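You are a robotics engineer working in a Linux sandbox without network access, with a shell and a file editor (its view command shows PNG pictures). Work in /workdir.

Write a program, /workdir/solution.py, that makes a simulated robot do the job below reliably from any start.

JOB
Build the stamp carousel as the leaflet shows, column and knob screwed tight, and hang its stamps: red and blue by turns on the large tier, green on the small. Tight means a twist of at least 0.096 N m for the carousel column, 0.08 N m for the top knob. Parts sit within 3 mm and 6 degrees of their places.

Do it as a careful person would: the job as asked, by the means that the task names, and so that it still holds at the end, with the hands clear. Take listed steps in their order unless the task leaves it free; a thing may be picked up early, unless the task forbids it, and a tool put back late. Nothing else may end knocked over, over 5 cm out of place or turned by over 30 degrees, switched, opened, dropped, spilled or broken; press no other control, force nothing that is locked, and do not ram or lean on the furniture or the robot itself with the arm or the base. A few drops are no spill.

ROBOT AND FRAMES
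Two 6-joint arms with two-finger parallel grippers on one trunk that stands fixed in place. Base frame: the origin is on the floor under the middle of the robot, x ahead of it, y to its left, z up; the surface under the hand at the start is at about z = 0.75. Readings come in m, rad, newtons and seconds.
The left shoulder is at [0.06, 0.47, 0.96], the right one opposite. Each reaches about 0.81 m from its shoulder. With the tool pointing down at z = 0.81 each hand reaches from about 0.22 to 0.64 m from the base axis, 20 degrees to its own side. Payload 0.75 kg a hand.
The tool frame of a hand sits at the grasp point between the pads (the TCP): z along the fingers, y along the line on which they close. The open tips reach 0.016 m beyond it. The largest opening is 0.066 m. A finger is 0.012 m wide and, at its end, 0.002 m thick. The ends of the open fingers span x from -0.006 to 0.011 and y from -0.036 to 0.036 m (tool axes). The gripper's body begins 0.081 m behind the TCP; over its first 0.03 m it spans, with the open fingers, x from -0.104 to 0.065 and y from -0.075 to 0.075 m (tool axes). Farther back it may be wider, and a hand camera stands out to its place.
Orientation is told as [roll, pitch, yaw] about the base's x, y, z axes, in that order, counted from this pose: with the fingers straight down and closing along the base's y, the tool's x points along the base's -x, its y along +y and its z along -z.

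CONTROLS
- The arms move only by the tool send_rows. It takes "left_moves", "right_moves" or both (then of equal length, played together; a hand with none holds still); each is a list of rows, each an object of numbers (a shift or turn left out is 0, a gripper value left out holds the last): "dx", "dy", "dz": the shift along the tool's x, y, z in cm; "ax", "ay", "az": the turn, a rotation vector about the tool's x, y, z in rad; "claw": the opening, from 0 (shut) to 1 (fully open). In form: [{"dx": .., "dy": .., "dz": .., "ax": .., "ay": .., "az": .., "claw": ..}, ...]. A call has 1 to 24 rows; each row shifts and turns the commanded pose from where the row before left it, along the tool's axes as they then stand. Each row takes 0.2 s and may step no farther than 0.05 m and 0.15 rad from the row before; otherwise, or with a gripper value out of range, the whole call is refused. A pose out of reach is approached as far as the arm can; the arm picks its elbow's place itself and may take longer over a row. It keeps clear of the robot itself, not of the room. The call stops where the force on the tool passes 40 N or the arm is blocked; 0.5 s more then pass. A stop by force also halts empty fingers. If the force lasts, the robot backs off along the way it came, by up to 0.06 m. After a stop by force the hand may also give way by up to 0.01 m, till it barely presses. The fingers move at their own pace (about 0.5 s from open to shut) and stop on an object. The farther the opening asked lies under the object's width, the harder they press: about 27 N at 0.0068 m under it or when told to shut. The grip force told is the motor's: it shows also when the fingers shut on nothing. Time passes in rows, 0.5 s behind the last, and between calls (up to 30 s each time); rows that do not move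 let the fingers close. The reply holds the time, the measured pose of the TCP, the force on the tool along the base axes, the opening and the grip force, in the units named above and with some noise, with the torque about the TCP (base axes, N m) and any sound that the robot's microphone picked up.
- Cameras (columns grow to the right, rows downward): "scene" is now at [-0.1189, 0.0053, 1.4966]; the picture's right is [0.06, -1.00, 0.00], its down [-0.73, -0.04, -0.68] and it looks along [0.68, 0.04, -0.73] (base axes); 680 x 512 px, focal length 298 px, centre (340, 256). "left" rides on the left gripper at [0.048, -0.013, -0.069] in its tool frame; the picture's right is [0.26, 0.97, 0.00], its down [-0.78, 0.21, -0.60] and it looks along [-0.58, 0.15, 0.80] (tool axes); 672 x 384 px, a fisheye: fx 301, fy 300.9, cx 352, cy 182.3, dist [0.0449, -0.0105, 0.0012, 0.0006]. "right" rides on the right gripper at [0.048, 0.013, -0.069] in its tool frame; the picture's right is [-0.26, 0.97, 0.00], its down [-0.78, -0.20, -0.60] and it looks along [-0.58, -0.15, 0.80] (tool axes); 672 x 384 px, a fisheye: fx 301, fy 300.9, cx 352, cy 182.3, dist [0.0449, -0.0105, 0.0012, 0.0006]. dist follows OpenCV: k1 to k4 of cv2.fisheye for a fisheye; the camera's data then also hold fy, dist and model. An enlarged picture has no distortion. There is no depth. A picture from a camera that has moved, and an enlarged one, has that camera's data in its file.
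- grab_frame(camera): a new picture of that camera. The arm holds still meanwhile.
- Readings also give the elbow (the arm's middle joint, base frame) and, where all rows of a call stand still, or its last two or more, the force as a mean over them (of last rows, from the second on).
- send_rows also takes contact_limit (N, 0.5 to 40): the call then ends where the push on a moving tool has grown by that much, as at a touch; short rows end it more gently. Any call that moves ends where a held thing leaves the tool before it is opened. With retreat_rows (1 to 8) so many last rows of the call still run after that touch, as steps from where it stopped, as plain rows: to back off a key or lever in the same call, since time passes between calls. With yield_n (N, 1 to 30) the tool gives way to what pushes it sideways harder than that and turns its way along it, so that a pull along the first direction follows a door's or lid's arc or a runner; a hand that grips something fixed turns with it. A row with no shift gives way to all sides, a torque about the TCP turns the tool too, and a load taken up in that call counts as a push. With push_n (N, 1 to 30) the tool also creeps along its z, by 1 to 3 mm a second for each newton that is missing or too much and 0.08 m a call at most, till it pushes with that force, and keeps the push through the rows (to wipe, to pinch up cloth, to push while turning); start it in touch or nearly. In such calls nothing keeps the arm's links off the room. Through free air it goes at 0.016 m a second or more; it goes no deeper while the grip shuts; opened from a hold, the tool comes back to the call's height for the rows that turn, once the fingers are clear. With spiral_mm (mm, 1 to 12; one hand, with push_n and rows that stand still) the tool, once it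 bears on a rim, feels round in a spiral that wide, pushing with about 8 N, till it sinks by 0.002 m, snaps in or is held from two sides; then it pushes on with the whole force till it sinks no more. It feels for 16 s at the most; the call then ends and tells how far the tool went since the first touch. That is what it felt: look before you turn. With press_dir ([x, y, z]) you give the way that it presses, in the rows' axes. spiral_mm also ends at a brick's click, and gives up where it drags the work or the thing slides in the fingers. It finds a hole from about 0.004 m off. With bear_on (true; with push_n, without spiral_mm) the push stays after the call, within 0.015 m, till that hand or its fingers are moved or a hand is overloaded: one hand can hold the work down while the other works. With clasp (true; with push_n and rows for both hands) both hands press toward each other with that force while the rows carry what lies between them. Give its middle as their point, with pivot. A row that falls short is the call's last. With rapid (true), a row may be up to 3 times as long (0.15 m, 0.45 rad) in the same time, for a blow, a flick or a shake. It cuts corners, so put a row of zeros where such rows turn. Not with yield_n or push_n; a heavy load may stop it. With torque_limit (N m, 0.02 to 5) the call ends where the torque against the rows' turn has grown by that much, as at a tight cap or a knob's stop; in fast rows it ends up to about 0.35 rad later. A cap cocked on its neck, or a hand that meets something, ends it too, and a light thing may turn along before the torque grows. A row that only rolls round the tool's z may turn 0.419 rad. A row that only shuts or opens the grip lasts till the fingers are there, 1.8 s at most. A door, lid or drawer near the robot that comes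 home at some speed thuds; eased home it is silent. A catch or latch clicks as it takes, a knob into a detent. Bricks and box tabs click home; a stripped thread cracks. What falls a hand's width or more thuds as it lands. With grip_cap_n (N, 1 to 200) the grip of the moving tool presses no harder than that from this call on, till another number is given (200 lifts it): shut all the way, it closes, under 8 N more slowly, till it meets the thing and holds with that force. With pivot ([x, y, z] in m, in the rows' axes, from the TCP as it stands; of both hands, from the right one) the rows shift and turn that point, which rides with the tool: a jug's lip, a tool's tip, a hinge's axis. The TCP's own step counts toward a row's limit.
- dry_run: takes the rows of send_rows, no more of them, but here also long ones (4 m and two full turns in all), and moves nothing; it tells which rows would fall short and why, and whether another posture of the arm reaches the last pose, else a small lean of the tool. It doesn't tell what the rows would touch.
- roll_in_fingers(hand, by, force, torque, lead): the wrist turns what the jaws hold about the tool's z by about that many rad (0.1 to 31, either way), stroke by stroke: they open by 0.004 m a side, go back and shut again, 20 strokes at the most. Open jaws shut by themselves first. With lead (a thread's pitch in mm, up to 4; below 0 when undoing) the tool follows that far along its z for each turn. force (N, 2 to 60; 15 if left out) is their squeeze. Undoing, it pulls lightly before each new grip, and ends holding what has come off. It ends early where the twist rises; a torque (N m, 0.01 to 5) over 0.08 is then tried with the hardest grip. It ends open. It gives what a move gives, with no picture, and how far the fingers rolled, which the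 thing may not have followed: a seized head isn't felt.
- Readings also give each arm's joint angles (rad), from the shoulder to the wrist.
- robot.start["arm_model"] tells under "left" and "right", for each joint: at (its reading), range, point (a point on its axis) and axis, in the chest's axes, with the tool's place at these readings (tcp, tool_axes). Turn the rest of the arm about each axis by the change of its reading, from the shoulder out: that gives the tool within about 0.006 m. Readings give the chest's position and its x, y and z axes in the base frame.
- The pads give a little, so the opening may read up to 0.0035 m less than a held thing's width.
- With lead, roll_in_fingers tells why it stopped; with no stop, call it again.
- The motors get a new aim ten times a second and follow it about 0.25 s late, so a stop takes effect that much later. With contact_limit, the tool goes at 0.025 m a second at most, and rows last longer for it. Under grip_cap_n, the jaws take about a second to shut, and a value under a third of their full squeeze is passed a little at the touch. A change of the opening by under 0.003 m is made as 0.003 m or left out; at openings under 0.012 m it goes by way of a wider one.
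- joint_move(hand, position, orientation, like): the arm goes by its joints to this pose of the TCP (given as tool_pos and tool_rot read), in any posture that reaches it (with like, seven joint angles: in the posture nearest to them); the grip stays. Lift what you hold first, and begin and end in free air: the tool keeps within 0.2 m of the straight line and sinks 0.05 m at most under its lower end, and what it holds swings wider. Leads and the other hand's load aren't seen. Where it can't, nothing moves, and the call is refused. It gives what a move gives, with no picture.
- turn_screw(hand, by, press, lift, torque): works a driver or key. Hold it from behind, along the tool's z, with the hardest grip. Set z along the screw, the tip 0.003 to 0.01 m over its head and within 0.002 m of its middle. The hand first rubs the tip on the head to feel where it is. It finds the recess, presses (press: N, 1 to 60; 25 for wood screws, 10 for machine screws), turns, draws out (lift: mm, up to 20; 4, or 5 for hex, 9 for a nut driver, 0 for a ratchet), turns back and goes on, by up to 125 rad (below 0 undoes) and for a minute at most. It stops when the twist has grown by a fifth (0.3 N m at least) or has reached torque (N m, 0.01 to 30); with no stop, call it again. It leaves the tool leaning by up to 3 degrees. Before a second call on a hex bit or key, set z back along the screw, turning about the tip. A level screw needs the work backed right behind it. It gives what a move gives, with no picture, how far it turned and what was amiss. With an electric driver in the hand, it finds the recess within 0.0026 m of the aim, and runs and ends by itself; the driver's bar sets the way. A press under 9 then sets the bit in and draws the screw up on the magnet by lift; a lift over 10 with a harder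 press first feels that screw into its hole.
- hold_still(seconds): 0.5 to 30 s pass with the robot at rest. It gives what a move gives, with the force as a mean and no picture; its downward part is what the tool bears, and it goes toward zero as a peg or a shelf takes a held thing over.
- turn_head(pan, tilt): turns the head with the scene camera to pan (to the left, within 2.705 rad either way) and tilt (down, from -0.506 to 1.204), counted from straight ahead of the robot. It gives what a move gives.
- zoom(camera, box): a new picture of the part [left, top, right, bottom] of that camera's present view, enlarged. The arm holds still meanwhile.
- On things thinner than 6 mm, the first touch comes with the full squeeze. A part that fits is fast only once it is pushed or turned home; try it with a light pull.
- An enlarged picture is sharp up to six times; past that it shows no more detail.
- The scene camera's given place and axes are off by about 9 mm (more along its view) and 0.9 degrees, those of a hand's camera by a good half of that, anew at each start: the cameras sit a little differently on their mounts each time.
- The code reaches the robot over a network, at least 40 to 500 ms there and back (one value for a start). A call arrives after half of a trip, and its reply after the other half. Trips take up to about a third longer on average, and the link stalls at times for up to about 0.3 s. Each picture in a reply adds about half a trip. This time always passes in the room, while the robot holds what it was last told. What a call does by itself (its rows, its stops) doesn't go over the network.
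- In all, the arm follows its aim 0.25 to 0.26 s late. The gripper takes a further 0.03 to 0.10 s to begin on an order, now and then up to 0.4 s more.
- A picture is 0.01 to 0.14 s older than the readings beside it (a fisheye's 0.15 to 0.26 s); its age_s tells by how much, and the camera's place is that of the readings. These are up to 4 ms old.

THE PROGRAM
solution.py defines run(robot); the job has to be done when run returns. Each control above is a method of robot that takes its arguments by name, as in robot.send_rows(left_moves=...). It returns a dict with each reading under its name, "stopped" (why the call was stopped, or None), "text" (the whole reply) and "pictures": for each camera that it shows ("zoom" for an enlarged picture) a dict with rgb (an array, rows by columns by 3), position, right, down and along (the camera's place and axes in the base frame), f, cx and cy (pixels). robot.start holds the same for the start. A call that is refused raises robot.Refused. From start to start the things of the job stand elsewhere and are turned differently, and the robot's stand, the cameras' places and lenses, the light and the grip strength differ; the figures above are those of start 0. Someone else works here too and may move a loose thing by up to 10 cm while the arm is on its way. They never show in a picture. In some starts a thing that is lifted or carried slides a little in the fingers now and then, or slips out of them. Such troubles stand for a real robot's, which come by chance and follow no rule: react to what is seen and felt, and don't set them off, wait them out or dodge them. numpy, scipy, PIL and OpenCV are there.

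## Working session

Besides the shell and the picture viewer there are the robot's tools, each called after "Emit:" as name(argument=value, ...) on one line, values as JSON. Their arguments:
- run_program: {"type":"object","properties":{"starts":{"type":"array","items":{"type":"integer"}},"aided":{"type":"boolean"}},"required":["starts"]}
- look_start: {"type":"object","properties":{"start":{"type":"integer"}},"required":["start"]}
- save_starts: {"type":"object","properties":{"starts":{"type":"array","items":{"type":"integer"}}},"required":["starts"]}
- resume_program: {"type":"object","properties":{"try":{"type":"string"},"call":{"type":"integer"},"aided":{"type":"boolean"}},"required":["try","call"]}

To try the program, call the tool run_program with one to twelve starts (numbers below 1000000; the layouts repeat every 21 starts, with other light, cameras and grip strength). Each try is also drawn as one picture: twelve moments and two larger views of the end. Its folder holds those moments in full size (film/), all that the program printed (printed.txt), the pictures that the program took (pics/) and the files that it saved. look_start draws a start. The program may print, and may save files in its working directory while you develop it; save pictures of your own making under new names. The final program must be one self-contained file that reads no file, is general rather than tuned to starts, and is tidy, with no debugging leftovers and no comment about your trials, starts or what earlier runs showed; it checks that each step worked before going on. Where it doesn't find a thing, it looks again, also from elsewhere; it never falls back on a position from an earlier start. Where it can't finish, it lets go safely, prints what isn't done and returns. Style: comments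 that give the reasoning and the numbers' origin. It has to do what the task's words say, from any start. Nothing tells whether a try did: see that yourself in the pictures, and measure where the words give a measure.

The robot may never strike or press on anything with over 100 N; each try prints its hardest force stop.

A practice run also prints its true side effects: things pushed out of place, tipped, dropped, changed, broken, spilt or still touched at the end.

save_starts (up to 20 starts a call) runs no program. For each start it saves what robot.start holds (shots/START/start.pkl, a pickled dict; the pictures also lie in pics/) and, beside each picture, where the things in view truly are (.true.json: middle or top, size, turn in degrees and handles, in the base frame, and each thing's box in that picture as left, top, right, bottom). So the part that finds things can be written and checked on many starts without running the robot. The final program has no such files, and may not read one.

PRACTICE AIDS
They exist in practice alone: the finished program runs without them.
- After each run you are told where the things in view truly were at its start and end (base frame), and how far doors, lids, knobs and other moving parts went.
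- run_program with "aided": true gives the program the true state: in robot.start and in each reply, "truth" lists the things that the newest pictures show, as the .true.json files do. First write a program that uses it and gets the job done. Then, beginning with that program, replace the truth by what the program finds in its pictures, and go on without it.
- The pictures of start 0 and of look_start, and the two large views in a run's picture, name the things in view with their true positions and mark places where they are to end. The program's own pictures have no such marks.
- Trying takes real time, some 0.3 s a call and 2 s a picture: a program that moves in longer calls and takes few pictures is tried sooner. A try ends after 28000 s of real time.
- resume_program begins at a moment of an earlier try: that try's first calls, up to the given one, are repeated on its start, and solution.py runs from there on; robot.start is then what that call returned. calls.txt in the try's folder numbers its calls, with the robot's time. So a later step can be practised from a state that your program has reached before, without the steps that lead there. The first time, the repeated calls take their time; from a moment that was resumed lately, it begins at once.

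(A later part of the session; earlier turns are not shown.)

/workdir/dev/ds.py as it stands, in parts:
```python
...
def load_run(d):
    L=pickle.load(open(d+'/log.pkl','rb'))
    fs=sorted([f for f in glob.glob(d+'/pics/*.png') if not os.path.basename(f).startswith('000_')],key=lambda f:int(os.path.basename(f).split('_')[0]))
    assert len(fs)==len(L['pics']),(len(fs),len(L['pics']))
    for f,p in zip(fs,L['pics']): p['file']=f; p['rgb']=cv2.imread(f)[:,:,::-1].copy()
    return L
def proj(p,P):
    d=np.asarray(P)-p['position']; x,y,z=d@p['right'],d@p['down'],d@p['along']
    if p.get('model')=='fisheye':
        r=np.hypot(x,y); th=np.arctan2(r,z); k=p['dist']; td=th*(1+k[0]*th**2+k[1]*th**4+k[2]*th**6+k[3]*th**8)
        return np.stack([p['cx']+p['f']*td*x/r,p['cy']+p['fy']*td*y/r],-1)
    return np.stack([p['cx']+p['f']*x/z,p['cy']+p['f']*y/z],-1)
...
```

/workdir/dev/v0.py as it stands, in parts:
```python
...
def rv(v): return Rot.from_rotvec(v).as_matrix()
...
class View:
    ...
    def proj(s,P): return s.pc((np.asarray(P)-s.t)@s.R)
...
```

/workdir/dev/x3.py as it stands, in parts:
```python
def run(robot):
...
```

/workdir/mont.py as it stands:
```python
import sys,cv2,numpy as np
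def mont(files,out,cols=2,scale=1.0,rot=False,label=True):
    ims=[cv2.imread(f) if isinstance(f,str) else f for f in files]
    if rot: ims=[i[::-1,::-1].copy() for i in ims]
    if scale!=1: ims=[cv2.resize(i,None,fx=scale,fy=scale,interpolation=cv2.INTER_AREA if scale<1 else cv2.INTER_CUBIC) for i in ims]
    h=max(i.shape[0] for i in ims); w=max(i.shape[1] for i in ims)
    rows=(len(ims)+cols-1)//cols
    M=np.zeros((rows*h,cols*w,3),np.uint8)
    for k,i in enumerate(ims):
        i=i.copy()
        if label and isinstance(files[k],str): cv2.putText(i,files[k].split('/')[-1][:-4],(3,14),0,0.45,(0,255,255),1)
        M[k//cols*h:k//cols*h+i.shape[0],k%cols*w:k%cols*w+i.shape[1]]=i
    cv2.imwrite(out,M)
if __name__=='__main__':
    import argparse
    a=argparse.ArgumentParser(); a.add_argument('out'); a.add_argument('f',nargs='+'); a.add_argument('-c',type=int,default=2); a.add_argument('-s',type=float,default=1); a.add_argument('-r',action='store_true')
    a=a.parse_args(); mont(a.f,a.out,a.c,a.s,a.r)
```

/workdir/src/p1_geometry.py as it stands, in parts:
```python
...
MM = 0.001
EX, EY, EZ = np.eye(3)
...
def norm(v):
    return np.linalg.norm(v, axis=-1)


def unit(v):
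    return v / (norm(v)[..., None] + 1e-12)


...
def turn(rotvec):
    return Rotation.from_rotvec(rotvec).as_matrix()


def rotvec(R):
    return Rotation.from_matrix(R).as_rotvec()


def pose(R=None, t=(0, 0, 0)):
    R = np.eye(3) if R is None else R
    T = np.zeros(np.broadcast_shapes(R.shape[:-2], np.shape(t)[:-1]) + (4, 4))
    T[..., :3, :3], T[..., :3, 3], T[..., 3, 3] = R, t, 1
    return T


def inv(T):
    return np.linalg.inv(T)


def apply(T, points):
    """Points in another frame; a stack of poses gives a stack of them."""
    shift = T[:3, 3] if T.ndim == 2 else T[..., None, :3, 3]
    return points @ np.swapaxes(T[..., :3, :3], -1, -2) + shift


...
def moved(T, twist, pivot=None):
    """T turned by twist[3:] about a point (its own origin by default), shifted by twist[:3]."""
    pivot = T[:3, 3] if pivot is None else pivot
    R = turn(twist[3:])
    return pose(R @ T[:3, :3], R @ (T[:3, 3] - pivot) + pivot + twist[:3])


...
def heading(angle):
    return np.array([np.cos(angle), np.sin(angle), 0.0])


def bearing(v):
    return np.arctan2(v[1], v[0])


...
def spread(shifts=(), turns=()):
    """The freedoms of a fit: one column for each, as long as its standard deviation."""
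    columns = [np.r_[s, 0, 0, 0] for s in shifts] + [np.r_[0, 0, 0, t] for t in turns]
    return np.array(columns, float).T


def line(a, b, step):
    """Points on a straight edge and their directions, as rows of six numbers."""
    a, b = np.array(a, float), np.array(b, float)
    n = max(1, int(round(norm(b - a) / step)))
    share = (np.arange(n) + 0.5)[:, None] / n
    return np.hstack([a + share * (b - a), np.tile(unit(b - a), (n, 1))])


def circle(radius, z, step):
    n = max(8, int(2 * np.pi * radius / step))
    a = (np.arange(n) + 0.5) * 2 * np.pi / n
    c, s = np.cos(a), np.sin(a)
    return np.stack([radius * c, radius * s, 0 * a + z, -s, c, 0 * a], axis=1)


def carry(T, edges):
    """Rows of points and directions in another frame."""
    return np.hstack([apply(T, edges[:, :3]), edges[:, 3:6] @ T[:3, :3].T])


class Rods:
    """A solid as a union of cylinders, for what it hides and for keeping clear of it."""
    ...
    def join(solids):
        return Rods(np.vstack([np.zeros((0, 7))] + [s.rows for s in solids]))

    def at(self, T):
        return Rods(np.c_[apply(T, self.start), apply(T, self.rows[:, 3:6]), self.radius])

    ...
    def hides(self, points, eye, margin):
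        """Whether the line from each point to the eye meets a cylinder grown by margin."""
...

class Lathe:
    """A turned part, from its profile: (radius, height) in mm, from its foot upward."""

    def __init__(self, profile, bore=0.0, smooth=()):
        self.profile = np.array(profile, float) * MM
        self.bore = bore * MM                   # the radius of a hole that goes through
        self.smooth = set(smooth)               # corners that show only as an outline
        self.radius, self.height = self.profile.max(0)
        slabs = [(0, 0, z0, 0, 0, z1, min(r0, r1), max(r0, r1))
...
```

```bash
cd /workdir
python3 - <<'E'
s=open('/workdir/src/p1_geometry.py').read()
s=s[:s.index('class Lathe:')].rstrip()+'\n'
open('/workdir/src/p1_geometry.py','w').write(s)
E
cat > src/p2_shapes.py <<'E'


# --------------------------------------------------------------------------------------
# Shapes. Each tells the edges that an eye in its frame sees, as points with directions.
# All sizes are in mm and were measured in enlarged pictures of the kit and the hands.
# --------------------------------------------------------------------------------------
class Lathe:
    """A turned piece, from its profile of (radius, height), foot first."""

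    def __init__(self, profile, bore=0.0, smooth=()):
        self.profile = np.array(profile, float) * MM
        self.bore = bore * MM                   # the radius of a hole that goes through
        self.smooth = smooth                    # corners that show only as an outline
        slabs = np.array([(0, 0, z0, 0, 0, z1, min(r0, r1), max(r0, r1)) for (r0, z0), (r1, z1)
                          in zip(self.profile, self.profile[1:]) if z1 > z0])
        self.core = Rods(slabs[:, :7])
        self.solid = Rods(np.delete(slabs, 6, axis=1))

    def outline(self, eye, step):
        foot, top = self.profile[[0, -1], 1]
        corners = np.vstack([[0, foot], self.profile, [0, top]])
        normals = unit(np.diff(corners, axis=0)[:, ::-1] * [1, -1])
        out, side = np.hypot(eye[0], eye[1]) + 1e-9, bearing(eye)
        edges = []
        for i, (r, z) in enumerate(self.profile):
            rim = circle(r, z, step)
            ahead = rim[:, :2] @ eye[:2] / r - r
            lower, upper = (n[0] * ahead + n[1] * (eye[2] - z) > 0 for n in normals[i:i + 2])
            edges.append(rim[lower ^ upper if i in self.smooth else lower | upper])
        for (r0, z0), (r1, z1), (nr, nz) in zip(self.profile, self.profile[1:], normals[1:]):
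            cos = (r0 + nz * (z0 - eye[2]) / nr) / out if nr > 0.05 else 2
            if abs(cos) < 1 and np.hypot(r1 - r0, z1 - z0) > step / 2:
                for way in (heading(side + np.arccos(cos)), heading(side - np.arccos(cos))):
                    edges.append(line(r0 * way + z0 * EZ, r1 * way + z1 * EZ, step))
        if self.bore and not foot < eye[2] < top:
            edges.append(circle(self.bore, top if eye[2] > top else foot, step))
        return np.vstack(edges)


class Prism:
    """A polygon, counter-clockwise, drawn up from z = 0."""

    def __init__(self, polygon, height, core, solid):
        self.corners = np.c_[polygon, np.zeros(len(polygon))] * MM
        self.height = height * MM
        self.core, self.solid = Rods(np.array(core) * MM), Rods(np.array(solid) * MM)
        self.sides = np.roll(self.corners, -1, axis=0) - self.corners
        self.run = np.r_[0, np.cumsum(norm(self.sides))]

    def outline(self, eye, step):
        along = np.arange(step / 2, self.run[-1], step)
        side = np.searchsorted(self.run, along) - 1
        ways = unit(self.sides)
        foot = np.c_[self.corners[side] + (along - self.run[side])[:, None] * ways[side], ways[side]]
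        # A side face counts as seen when it is wide enough to tell its two edges apart.
        facing = (unit(eye - self.corners) * np.cross(ways, EZ)).sum(1)
        shows = facing * self.height > step / 4
        edges = [foot[shows[side] | (eye[2] < 0)],
                 (foot + np.r_[self.height * EZ, 0, 0, 0])[shows[side] | (eye[2] > 0)]]
        if self.height > 5 * MM:
            edges += [line(corner, corner + self.height * EZ, step)
                      for corner in self.corners[shows | np.roll(shows, 1)]]
        return np.vstack(edges)


class Lines:
    """Straight edges that always show."""
    core = solid = Rods([])

    def __init__(self, ends):
        self.ends = np.array(ends, float) * MM

    def outline(self, eye, step):
        return np.vstack([line(a, b, step) for a, b in self.ends])


class Shape:
    """Pieces that hide one another. It looks the same after a turn by period about its z."""

    def __init__(self, *pieces, period=0.0):
        self.pieces, self.period = pieces, period
        self.core = Rods.join([piece.core for piece in pieces])
        self.solid = Rods.join([piece.solid for piece in pieces])
        ends = np.vstack([np.zeros((1, 3)), self.solid.start, self.solid.rows[:, 3:6]])
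        self.height = ends[:, 2].max()

    def outline(self, eye, step):
        edges = np.vstack([piece.outline(eye, step) for piece in self.pieces])
        return edges[~self.core.hides(edges[:, :3], eye, -0.1 * MM)]


def tier_shape(forks, seat, disc, height):
    """A hub on a plate with forks; a stamp hangs in each at the radius seat."""
    side = [(np.sqrt(disc ** 2 - 36) - seat, 6), (-15, 6), (-9, 10.5), (17, 10.5), (17, 7.7),
            (12.2, 5.5), (-2.3, 5.5), (-5, 2.3)]
    fork = [(seat + x, -y, 0) for x, y in side] + [(seat + x, y, 0) for x, y in side[::-1]]
    fork.append(disc * heading(np.pi / forks))
    bars = [(disc, 0, 1.5, seat - 5, 0, 1.5, 6), (seat - 15, -8, 2, seat + 17, -8, 2, 2.7),
            (seat - 15, 8, 2, seat + 17, 8, 2, 2.7)]
    turns = [pose(turn(EZ * 2 * np.pi * k / forks)) for k in range(forks)]
    middle = [(0, 0, 0, 0, 0, 3, disc)]
    plate = Prism(np.vstack([apply(T, np.array(fork))[:, :2] for T in turns]), 3,
                  core=[(0, 0, 0, 0, 0, 3, disc - 1)],
                  solid=np.vstack([middle] + [Rods(bars).at(T).rows for T in turns]))
    hub = Lathe([(12, 3), (12, height - 1), (11, height)], bore=4.3, smooth=(1,))
    return Shape(plate, hub, period=2 * np.pi / forks)


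def board_shape():
    """The board with the rail along its back, the mat, and the carousel's base on the mat."""
    front, rail, back, half = -125, 147.8, 156, 345
    ends = [[(x, -half, z), (x, half, z)]
            for x, z in ((front, 0), (rail, 0), (rail, 14.5), (back, 14.5))]
    ends += [[(front, y, 0), (rail, y, 0)] for y in (-half, half)]
    mat = [(75, 75, 1), (-75, 75, 1), (-75, -75, 1), (75, -75, 1)]
    return Shape(Lines(ends + list(zip(mat, mat[1:] + mat[:1]))),
                 Lathe([(62, 4.4), (61.3, 9.9), (46, 15.9)]))


def finger_shape(gap):
    """The edges of both fingers that the hand camera sees against the room (tool frame)."""
    edges = np.array([[(7.3, -0.2, 16), (13.2, 3.2, -15)], [(-2.5, -0.3, 16), (-20.6, 4.9, -35)],
                      [(7.4, 1.4, 16), (12.7, 14.3, -12)], [(7.3, -0.2, 16), (-2.5, -0.3, 16)]])
    edges[..., 1] += gap / MM / 2
    return Shape(Lines(np.vstack([edges, edges * [1, -1, 1]])))


BOARD = board_shape()
BASE = Shape(Lathe([(62, 4.4), (61.3, 9.9), (46, 15.9), (17.7, 20), (15, 25.8), (3.9, 25.8),
                    (3.9, 32.2), (2.9, 34.2)], smooth=(3, 6)))
COLUMN = Shape(Prism([12.7 * heading(k * np.pi / 3)[:2] for k in range(6)], 30,
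                     core=[(0, 0, 0, 0, 0, 30, 11)], solid=[(0, 0, 0, 0, 0, 30, 12.7)]),
               Lathe([(4, 30), (4, 140), (2.9, 140.5), (2.9, 147.6), (1.8, 149.3)], smooth=(2, 3)),
               period=np.pi / 3)
BUSH = Shape(Lathe([(9.8, 0), (9.8, 10)], bore=4.3))
SLEEVE = Shape(Lathe([(8, 0), (8, 50)], bore=4.3))
KNOB = Shape(Lathe([(7.8, 0), (7.8, 8.9), (14.5, 8.9), (14.5, 19), (13, 21.9)], smooth=(3,)))
STAMP = Shape(Lathe([(12.6, 1.4), (12.6, 13.3), (7.1, 13.3), (7.1, 14.5), (4.2, 19.4), (4.2, 47.9),
                     (10.6, 47.9), (10.6, 59.2), (9.9, 61.2), (6.8, 65.1), (2, 65.5)],
                    smooth=(3, 4, 7, 8, 9, 10)))
LARGE_TIER = tier_shape(forks=8, seat=70, disc=33, height=19)
SMALL_TIER = tier_shape(forks=4, seat=44, disc=21, height=17)

# A finger's cross-sections from its tip back: z, least and most x, and inner and outer y
# counted from the gap's edge.
FINGER = np.array([(16, -3, 8, 0, 2), (-20, -16, 15, 3.5, 18), (-45, -25, 28, 4, 28),
                   (-81, -35, 28, 6, 28)]) * MM


def finger_corners(gap, sections=FINGER):
    """The corners of the two fingers in the tool frame: finger, section, corner, xyz."""
    z, x0, x1, y0, y1 = sections.T
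    corners = np.array([(x0, y0, z), (x1, y0, z), (x1, y1, z), (x0, y1, z)]).transpose(2, 0, 1)
    corners = corners + gap / 2 * EY
    return np.array([corners, corners * [1, -1, 1]])
E
cat > src/p4_vision.py <<'E'


# --------------------------------------------------------------------------------------
# Vision. Nothing is told by brightness alone, for the light varies: a shape's outline is
# laid on the picture's edges, first by trying many poses, then by least squares.
# --------------------------------------------------------------------------------------
OPPONENT = np.array([[0.33, 0.34, 0.33], [1, -1, 0], [0.5, 0.5, -1]], np.float32)
FAINT = 0.025           # an edge's step in log brightness per pixel that counts half
Fit = namedtuple("Fit", "pose score count information")


def told_camera(picture):
    """The camera's pose as the robot tells it, in the base frame."""
    axes = np.array([picture["right"], picture["down"], picture["along"]]).T
    return pose(Rotation.from_matrix(axes).as_matrix(), picture["position"])


class View:
    """A picture and the pose of its camera (x right, y down, z along)."""

    def __init__(self, picture, camera):
        self.camera, self.rgb = camera, np.asarray(picture["rgb"])
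        self.focal = np.array([picture["f"], picture.get("fy", picture["f"])])
        self.centre = np.array([picture["cx"], picture["cy"]]) - 0.5
        self.bend = picture["dist"] if picture.get("model") == "fisheye" else None
        self.size = np.array(self.rgb.shape[1::-1])
        self.covered = np.zeros(self.rgb.shape[:2], np.uint8)
        self.screen = Rods([])                  # known things that hide what is behind them
        self._tones, self._grain = {}, {}

    @property
    def eye(self):
        return self.camera[:3, 3]

    def pixels(self, points):
        local = (points - self.eye) @ self.camera[:3, :3]
        if self.bend is None:
            scale = 1 / np.maximum(local[..., 2], 1e-3)
        else:
            out = np.hypot(local[..., 0], local[..., 1]) + 1e-12
            angle = np.arctan2(out, local[..., 2])
            scale = angle * np.polyval([*self.bend[::-1], 1], angle ** 2) / out
        return local[..., :2] * scale[..., None] * self.focal + self.centre

    def pixel_size(self, point):
        return norm(point - self.eye) / self.focal[0]

    def _cells(self, pixels):
        cells = np.clip(pixels + 0.5, 0, self.size - 1).astype(int)
        return cells[..., 1], cells[..., 0]

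    def frames(self, pixels):
        """Whether these pixels lie in the picture and not on something that covers it."""
        inside = ((pixels > 3) & (pixels < self.size - 4)).all(-1)
        return inside & (self.covered[self._cells(pixels)] == 0)

    def sees(self, points):
        return self.frames(self.pixels(points)) & ~self.screen.hides(points, self.eye, 0.3 * MM)

    def cover(self, corners, margin):
        """Leaves out the part of the picture that the hull of these points fills."""
        faces = corners[ConvexHull(corners).simplices]
        rims = np.linspace(faces, np.roll(faces, 1, axis=1), 6, axis=2).reshape(len(faces), -1, 3)
        mask = np.zeros_like(self.covered)
        for rim in np.clip(self.pixels(rims), -5000, 5000).round().astype(np.int32):
            cv2.fillPoly(mask, [rim], 1)
        self.covered |= cv2.dilate(mask, np.ones((2 * margin + 1,) * 2))

    def tones(self, scale):
        """Log brightness, red against green and yellow against blue, blurred to a scale."""
        if scale not in self._tones:
            sharp = np.log(self.rgb.astype(np.float32) + 40) @ OPPONENT.T
            self._tones[scale] = cv2.GaussianBlur(sharp, (0, 0), 0.9 * scale)
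        return self._tones[scale]

    def support(self, pixels, normals, scale):
        """From 0 to 1: how clearly an edge with that normal passes through each pixel."""
        if scale not in self._grain:
            gx, gy = (cv2.Sobel(self.tones(scale), -1, *way) * scale / 8 for way in ((1, 0), (0, 1)))
            xx, yy, xy = (gx * gx).sum(2), (gy * gy).sum(2), (gx * gy).sum(2)
            total = xx + yy + FAINT ** 2
            self._grain[scale] = (xx - yy) / total, 2 * xy / total
        cells = self._cells(pixels)
        straight, slant = (part[cells] for part in self._grain[scale])
        nx, ny = normals.T
        return np.maximum(straight * (nx * nx - ny * ny) + slant * 2 * nx * ny, 0)

    def edges(self, pixels, normals, scale, reach):
        """All edges within reach along each normal: their offsets and their weights."""
        offsets = np.arange(-reach - 1, reach + 1.01, 0.5) * scale
        profile = 0
        for aside in np.array([-1.5, 0, 1.5]) * scale:
            grid = (pixels + aside * normals[:, ::-1] * [1, -1])[:, None]
            grid = (grid + offsets[:, None] * normals[:, None]).astype(np.float32)
            profile = profile + cv2.remap(self.tones(scale), grid, None, cv2.INTER_CUBIC,
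                                          borderMode=cv2.BORDER_REPLICATE) / 3
        slope = norm(profile[:, 2:] - profile[:, :-2])
        before, here, after = slope[:, :-2], slope[:, 1:-1], slope[:, 2:]
        peak = np.where((here > before) & (here >= after), here, 0)
        between = 0.25 * scale * (before - after) / np.minimum(before - 2 * here + after, -1e-9)
        return offsets[2:-2] + between * (peak > 0), peak ** 2 / (peak ** 2 + FAINT ** 2)

    def trace(self, shape, T, spacing):
        """The outline of a shape at T: its points, their pixels and its normals there."""
        step = spacing * self.pixel_size(apply(T, shape.height / 2 * EZ))
        edges = carry(T, shape.outline(apply(inv(T), self.eye), step))
        pixels = self.pixels(edges[:, :3])
        ways = unit(self.pixels(edges[:, :3] + 1e-5 * edges[:, 3:]) - pixels)
        return edges[:, :3], pixels, ways[:, ::-1] * [1, -1]


def scan(shape, T, view, twists, grain, pivot=None):
    """The edge support of a shape at each of many twists away from T, which are about grain
    apart. The outline is worked out once, so the twists have to be moderate."""
    scale = 2 ** int(np.clip(np.round(np.log2(0.6 * grain / view.pixel_size(T[:3, 3]))), 0, 3))
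    points, _, normals = view.trace(shape, T, 3 * scale)
    every = len(points) // 150 + 1
    points, normals = points[::every], normals[::every]
    pivot = T[:3, 3] if pivot is None else pivot
    points = apply(pose(turn(twists[:, 3:]), twists[:, :3] + pivot), points - pivot)
    pixels = view.pixels(points)
    seen = view.frames(pixels)
    # What is out of sight neither helps nor harms, as long as half is in sight.
    enough = np.maximum(seen.sum(1), max(len(normals), seen.sum(1).max()) / 2 + 1)
    return (view.support(pixels, normals, scale) * seen).sum(1) / enough


def peaks(scores, places, apart, count):
    """The indices of the best scores whose places differ by more than apart."""
    scores, found = scores.copy(), []
    while len(found) < count and scores.max() > 0:
        found.append(scores.argmax())
        scores[norm(places - places[found[-1]]) <= apart] = 0
    return found


def align(shape, T, views, freedom, slack, pivot=None):
    """Fits a shape's pose to the edges in the views, starting within slack (m) of the truth.
    Every point may take any edge near it, and the tolerance shrinks step by step, so that
    clutter and shadows drop out. The score is the share of the outline that met an edge."""
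    pivot = apply(T, shape.height / 2 * EZ) if pivot is None else pivot
    x, fit = np.zeros(freedom.shape[1]), Fit(T, 0.0, 0, None)
    for share in (1, 0.4, 0.15, 0):
        twist = freedom @ x
        now = moved(T, twist, pivot)
        slopes, offsets, weights, reaches = [], [], [], []
        for view in views:
            reach = max(share * slack / view.pixel_size(now[:3, 3]), 2.0)
            scale = 2 ** int(np.clip(np.ceil(np.log2(reach / 8)), 0, 3))
            points, pixels, normals = view.trace(shape, now, 3 * scale)
            seen = np.flatnonzero(view.sees(points))
            seen = seen[::len(seen) // 700 + 1]
            if len(seen):
                points, pixels, normals = points[seen], pixels[seen], normals[seen]
                nudged = view.pixels(points[:, None] + 1e-5 * np.eye(3)) - pixels[:, None]
                pull = (nudged * normals[:, None]).sum(-1) / 1e-5
                slopes.append(np.c_[pull, np.cross(points - pivot - twist[:3], pull)] @ freedom)
                offset, weight = view.edges(pixels, normals, scale, 8)
                offsets.append(offset)
                weights.append(weight * (np.abs(offset) < reach + 1))
                reaches.append(np.full(len(seen), reach))
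        if not slopes:
            return Fit(T, 0.0, 0, None)
        slopes, offsets, weights, reaches = map(np.concatenate, (slopes, offsets, weights, reaches))
        rows, change = np.arange(len(slopes)), np.zeros_like(x)
        for narrowing in np.geomspace(0.7, 0.2, 7):
            width = np.maximum(narrowing * reaches, 0.6)
            miss = offsets - (slopes @ change)[:, None]
            trust = weights / (1 + (miss / width[:, None]) ** 2) ** 2
            best = trust.argmax(1)
            # Neighbouring points err alike, so four of them count as one measurement.
            weighted = slopes.T * trust[rows, best] / (4 * width ** 2)
            information = weighted @ slopes + np.eye(len(x))
            change = np.linalg.solve(information, weighted @ offsets[rows, best] - x)
        x = x + change
        met = (weights / (1 + (miss / 1.2) ** 4)).max(1)
        fit = Fit(moved(T, freedom @ x, pivot), met.mean(), len(met), information)
    return fit


def grid(*axes):
    """All twists that combine one entry of each axis; an axis is (twist, step, steps a side)."""
    twists = np.zeros((1, 6))
    for way, step, count in axes:
        ticks = np.arange(-count, count + 1)[:, None] * step * np.asarray(way)
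        twists = (twists[:, None] + ticks).reshape(-1, 6)
    return twists


SHIFT_X, SHIFT_Y, SHIFT_Z, TURN_X, TURN_Y, TURN_Z = np.eye(6)
E
cat > src/p0_head.py <<'E'
"""Builds the stamp carousel of the leaflet and hangs its twelve stamps."""
from collections import namedtuple

import cv2
import numpy as np
from scipy.optimize import least_squares
from scipy.spatial import ConvexHull
from scipy.spatial.transform import Rotation
E
cat dev/x3.py | head -60; python3 - <<'E'
import sys; sys.path.insert(0,'/workdir/dev')
from ds import *
L=load_run('/workdir/runs/005_start2'); print([(p['box'],p['f']) for p in L['pics']]); print(L['pics'][1]['truth'][:2] if L['pics'][1]['truth'] else None)
E
```

```text
def run(robot):
    x=X(robot)
    T=[t for t in robot.start['truth'] if t['name']=='large tier']
    off=np.array([T[0]['centre'][0]-0.401,T[0]['centre'][1]-0.4,0])
    rng=np.random.default_rng(1)
    park={'left':[0.2,0.68,1.08],'right':[0.2,-0.62,1.08]}
    try:
        x.go('right',park['right'],aim(0,0)); x.go('left',park['left'],aim(0,0))
        for P in [(0.43,0.14,0.77),(0.42,0.38,0.78),(0.42,-0.1,0.77)]: x.look('scene',np.array(P)+off,3.2,'scene')
        for h,sg in(('left',1),('right',-1)):
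            n=0
            while n<22:
                p=np.array([rng.uniform(0.3,0.45),rng.uniform(0.08,0.36) if sg>0 else rng.uniform(-0.2,0.12),rng.uniform(0.9,0.98)])+off
                psi=np.arctan2(p[1]-sg*0.47,p[0]-0.06)
                tilt=rng.choice([0,0,0.3,0.6,0.8]); yaw=psi+(rng.uniform(-1.3,1.3) if tilt==0 else rng.uniform(-0.6,0.6)); R=aim(yaw,tilt)
                w=p-0.2*R[:,2]
                if np.linalg.norm(w-[0.06,sg*0.47,0.96])>0.58 or np.hypot(*(w-[0.06,sg*0.47,0.96])[:2])<0.2: continue
                x.go(h,p,R,tag='cal'); x.note('cal',robot.hold_still(seconds=0.5)); x.pic(h,tag='cal'); n+=1
                if n%4==0:
                    for s2 in (1,-1):
                        x.go(h,p+s2*np.array([0.015,0.015,0.015]),R@Rot.from_rotvec(s2*np.array([.07,.07,.07])).as_matrix()); x.go(h,p,R,tag='cal'); x.note('cal',robot.hold_still(seconds=0.5)); x.pic(h,tag='cal'); n+=1
            p=np.array([0.33,0.2 if sg>0 else 0.05,0.95])+off; R=aim(-sg*1.3,-0.15)
            x.go(h,p,R); x.go(h,p-[0,0,0.07],R)
            for claw in (1,0.65,0.33,0.12):
                x.go(h,p-[0,0,0.07],R,claw=claw); x.note('f',robot.hold_still(seconds=0.5)); x.pic(h,tag='fing'); x.pic(h,[220,30,480,290],tag='fingz')
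            x.go(h,p+[0,0,0.08],R,claw=1); x.go(h,park[h],aim(0,0))
    finally: x.save()
[(None, 267.8), ([138, 205, 288, 355], 914.1), ([288, 205, 438, 355], 914.1), ([438, 205, 588, 355], 914.1)]
[{'name': 'brass bush', 'centre': [0.294, 0.278, 0.759], 'size': [0.02, 0.02, 0.01], 'yaw': 92.0, 'tilt': 90, 'foot_top_z': [0.746, 0.772]}, {'name': 'brass bush', 'centre': [0.39, 0.315, 0.767], 'size': [0.02, 0.02, 0.01], 'yaw': -90.0, 'tilt': 0, 'foot_top_z': [0.762, 0.772]}]
```

```bash
cd /workdir && cat > dev/lib.py <<'E'
import sys,os,pickle,glob,json,time
os.environ.setdefault('OMP_NUM_THREADS','1'); os.environ.setdefault('OPENBLAS_NUM_THREADS','1')
sys.path.insert(0,'/workdir/dev'); sys.path.insert(0,'/workdir')
exec(compile(''.join(open(f).read() for f in sorted(glob.glob('/workdir/src/p*.py'))),'/tmp/all.py','exec'))
open('/tmp/all.py','w').write(''.join(open(f).read() for f in sorted(glob.glob('/workdir/src/p*.py'))))
from ds import load_run
from mont import mont
np.set_printoptions(precision=2,suppress=True,linewidth=220)
def canvas(v,scale=1): return cv2.resize((255*(v.rgb[:,:,::-1]/255.)**0.7).astype(np.uint8),None,fx=scale,fy=scale,interpolation=cv2.INTER_CUBIC)
def paint(im,v,shape,T,scale=1,col=(255,0,255),spacing=3,text=None):
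    P,uv,_=v.trace(shape,T,spacing); uv=uv[v.sees(P)]
    for p in (uv+.5)*scale-.5: cv2.circle(im,(int(round(p[0])),int(round(p[1]))),int(scale>1),col,-1)
    if text and len(uv): cv2.putText(im,text,(int(uv[:,0].max()*scale),int(uv[:,1].min()*scale)+8),0,0.4,col)
    return im
def crop(v,shape,T,size=400,pad=15,col=(255,0,255),text=None):
    P,uv,_=v.trace(shape,T,3); ok=v.sees(P); c=(uv.min(0)+uv.max(0))/2; w=(uv.max(0)-uv.min(0)).max()+2*pad; s=size/w
    M=np.array([[s,0,size/2-s*c[0]],[0,s,size/2-s*c[1]]]); im=cv2.warpAffine(canvas(v),M,(size,size),flags=cv2.INTER_CUBIC)
    for p in uv[ok]@M[:,:2].T+M[:,2]: cv2.circle(im,(int(round(p[0])),int(round(p[1]))),1 if size>300 else 0,col,-1)
    if text: cv2.putText(im,text,(3,14),0,0.45,(0,255,255))
    return im
E
cat > /tmp/t.py <<'E'
exec(open('/workdir/dev/lib.py').read())
def find_board(view):
    guess=pose(t=(0.42,0.05,0.762)); tw=grid((SHIFT_X,.008,22),(SHIFT_Y,.008,38),(TURN_Z,.04,5))
    s=np.concatenate([scan(BOARD,guess,view,c,.008) for c in np.array_split(tw,10)])
    fits=[align(BOARD,moved(guess,tw[k]),[view],spread(np.eye(3)*.015,np.eye(3)*.03),.02) for k in peaks(s,tw[:,:2],.03,5)]
    print(np.array([s[k] for k in peaks(s,tw[:,:2],.03,5)]),np.array([f.score for f in fits]),end=' ')
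    return max(fits,key=lambda f:f.score)
out={}
for n in(0,2,3,5,7,9,12,14,16,19):
    L=load_run(f'runs/005_start{n}'); V=[View(p,told_camera(p)) for p in L['pics']]; t=time.time()
    f=find_board(V[0]); f=align(BOARD,f.pose,V[1:],spread(np.eye(3)*.015,np.eye(3)*.03),.006)
    print(n,round(f.score,2),f.pose[:3,3]*1e3,np.degrees(rotvec(f.pose[:3,:3])),round(time.time()-t,1)); out[n]=f.pose
pickle.dump(out,open('/tmp/boards.pkl','wb'))
E
python3 /tmp/t.py
```

```text
[0.81 0.64 0.6  0.59 0.59] [0.9  0.68 0.47 0.67 0.67] 0 0.94 [432.82 165.78 765.41] [ 0.5  -0.33  0.85] 1.0
[0.84 0.58 0.57 0.57 0.57] [0.92 0.68 0.66 0.68 0.71] 2 0.94 [416.79 207.25 761.62] [ 0.3   0.66 -0.05] 0.8
[0.77 0.63 0.63 0.62 0.61] [0.92 0.71 0.54 0.57 0.68] 3 0.93 [389.52 144.06 743.42] [-0.32  0.41 -0.46] 1.0
[0.85 0.61 0.6  0.58 0.57] [0.88 0.67 0.66 0.65 0.61] 5 0.93 [425.12  -6.36 765.01] [-0.02  0.18  0.18] 0.8
[0.86 0.64 0.63 0.62 0.61] [0.87 0.6  0.66 0.59 0.64] 7 0.82 [335.77 105.44 759.89] [ 0.54  1.29 -0.24] 1.1
[0.84 0.63 0.63 0.6  0.59] [0.9  0.68 0.67 0.62 0.53] 9 0.93 [428.2   57.06 750.26] [ 0.09  0.24 -0.32] 0.8
[0.87 0.65 0.63 0.62 0.61] [0.87 0.69 0.69 0.69 0.66] 12 0.79 [348.48  90.65 764.44] [-0.45  1.86 -0.07] 1.0
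[0.85 0.59 0.58 0.57 0.56] [0.93 0.72 0.67 0.73 0.69] 14 0.93 [416.34 195.08 753.75] [0.08 0.14 0.14] 0.9
[0.84 0.61 0.61 0.61 0.6 ] [0.92 0.68 0.56 0.69 0.66] 16 0.94 [379.43 163.39 760.06] [ 0.78  0.3  -0.13] 1.0
[0.82 0.65 0.61 0.6  0.59] [0.89 0.65 0.62 0.63 0.65] 19 0.93 [346.4   44.63 752.78] [-0.19  0.94 -0.28] 1.0
```

```bash
cd /workdir && cat > /tmp/t.py <<'E'
exec(open('/workdir/dev/lib.py').read())
B=pickle.load(open('/tmp/boards.pkl','rb')); ims=[]
for n in(7,12,19,2):
    L=load_run(f'runs/005_start{n}'); p=L['pics'][2]; v=View(p,inv(B[n])@told_camera(p)); ims.append(paint(canvas(v),v,BOARD,np.eye(4),spacing=5))
L=load_run('runs/006_start0'); F=[p for p in L['pics'] if p['tag']=='fing']
ims+=[F[0]['rgb'][:,:,::-1].copy(),F[4]['rgb'][:,:,::-1].copy()]
mont(ims,'/tmp/a.png',3,0.8)
E
python3 /tmp/t.py
```

```text
(no output)
```

View /tmp/a.png

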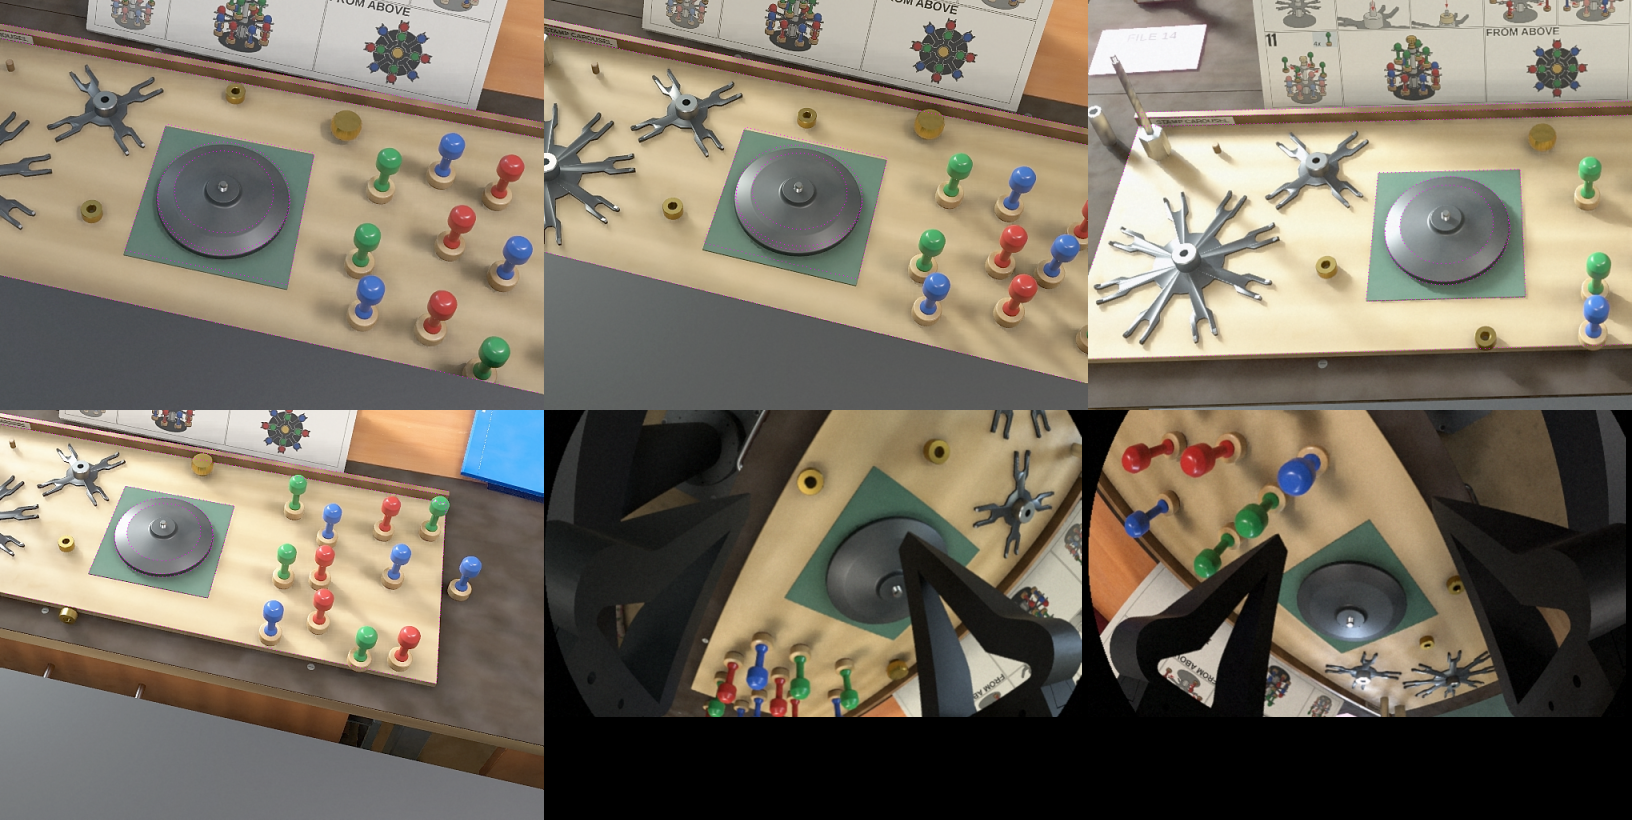

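```bash
cd /workdir && cat > /tmp/t.py <<'E'
exec(open('/workdir/dev/lib.py').read())
import v0
HV,ZV,SV=pickle.load(open('/tmp/views0.pkl','rb')); O=np.array([.43,.15,.762])
L=load_run('runs/005_start0'); e0=pickle.load(open('/tmp/e0.pkl','rb')); s=v0.View(L['pics'][0]); s.t=s.t+e0[:3]-O; s.R=v0.rv(e0[3:])@s.R
x,inf=v0.fit(lambda x:[(s,(v0.line([x[0]-.43,-.4,.833-.762],[x[0]-.43,.1,.833-.762],60)[0]-s.t)@s.R,np.tile(s.R[1],(60,1)),np.ones(60,bool))],[.178],[.02],Ls=(8,4,2)); print(x*1e3,inf['frac'])
A=np.array([x[0]-.43,0,.833-.762]); d=(A-s.t); d[1]=0; ims=[]
C=sorted(HV,key=lambda v:-v.inside(v.proj(A+np.linspace(-.4,.4,40)[:,None]*EY),40).sum())
for v in C[:4]:
    im=(255*(v.rgb[:,:,::-1]/255.)**0.5).astype(np.uint8)
    for z,col in((.80,(0,0,255)),(.833,(0,255,0)),(.866,(255,255,0))):
        P=s.t+d*((z-.762-s.t[2])/d[2]); P=P*[1,0,1]+np.linspace(-.6,.5,60)[:,None]*EY
        for p in v.proj(P): cv2.circle(im,(int(p[0]),int(p[1])),1,col,-1)
    ims.append(im)
mont(ims,'/tmp/a.png',2)
E
python3 /tmp/t.py
```

```text
[179.23] 1.0
```

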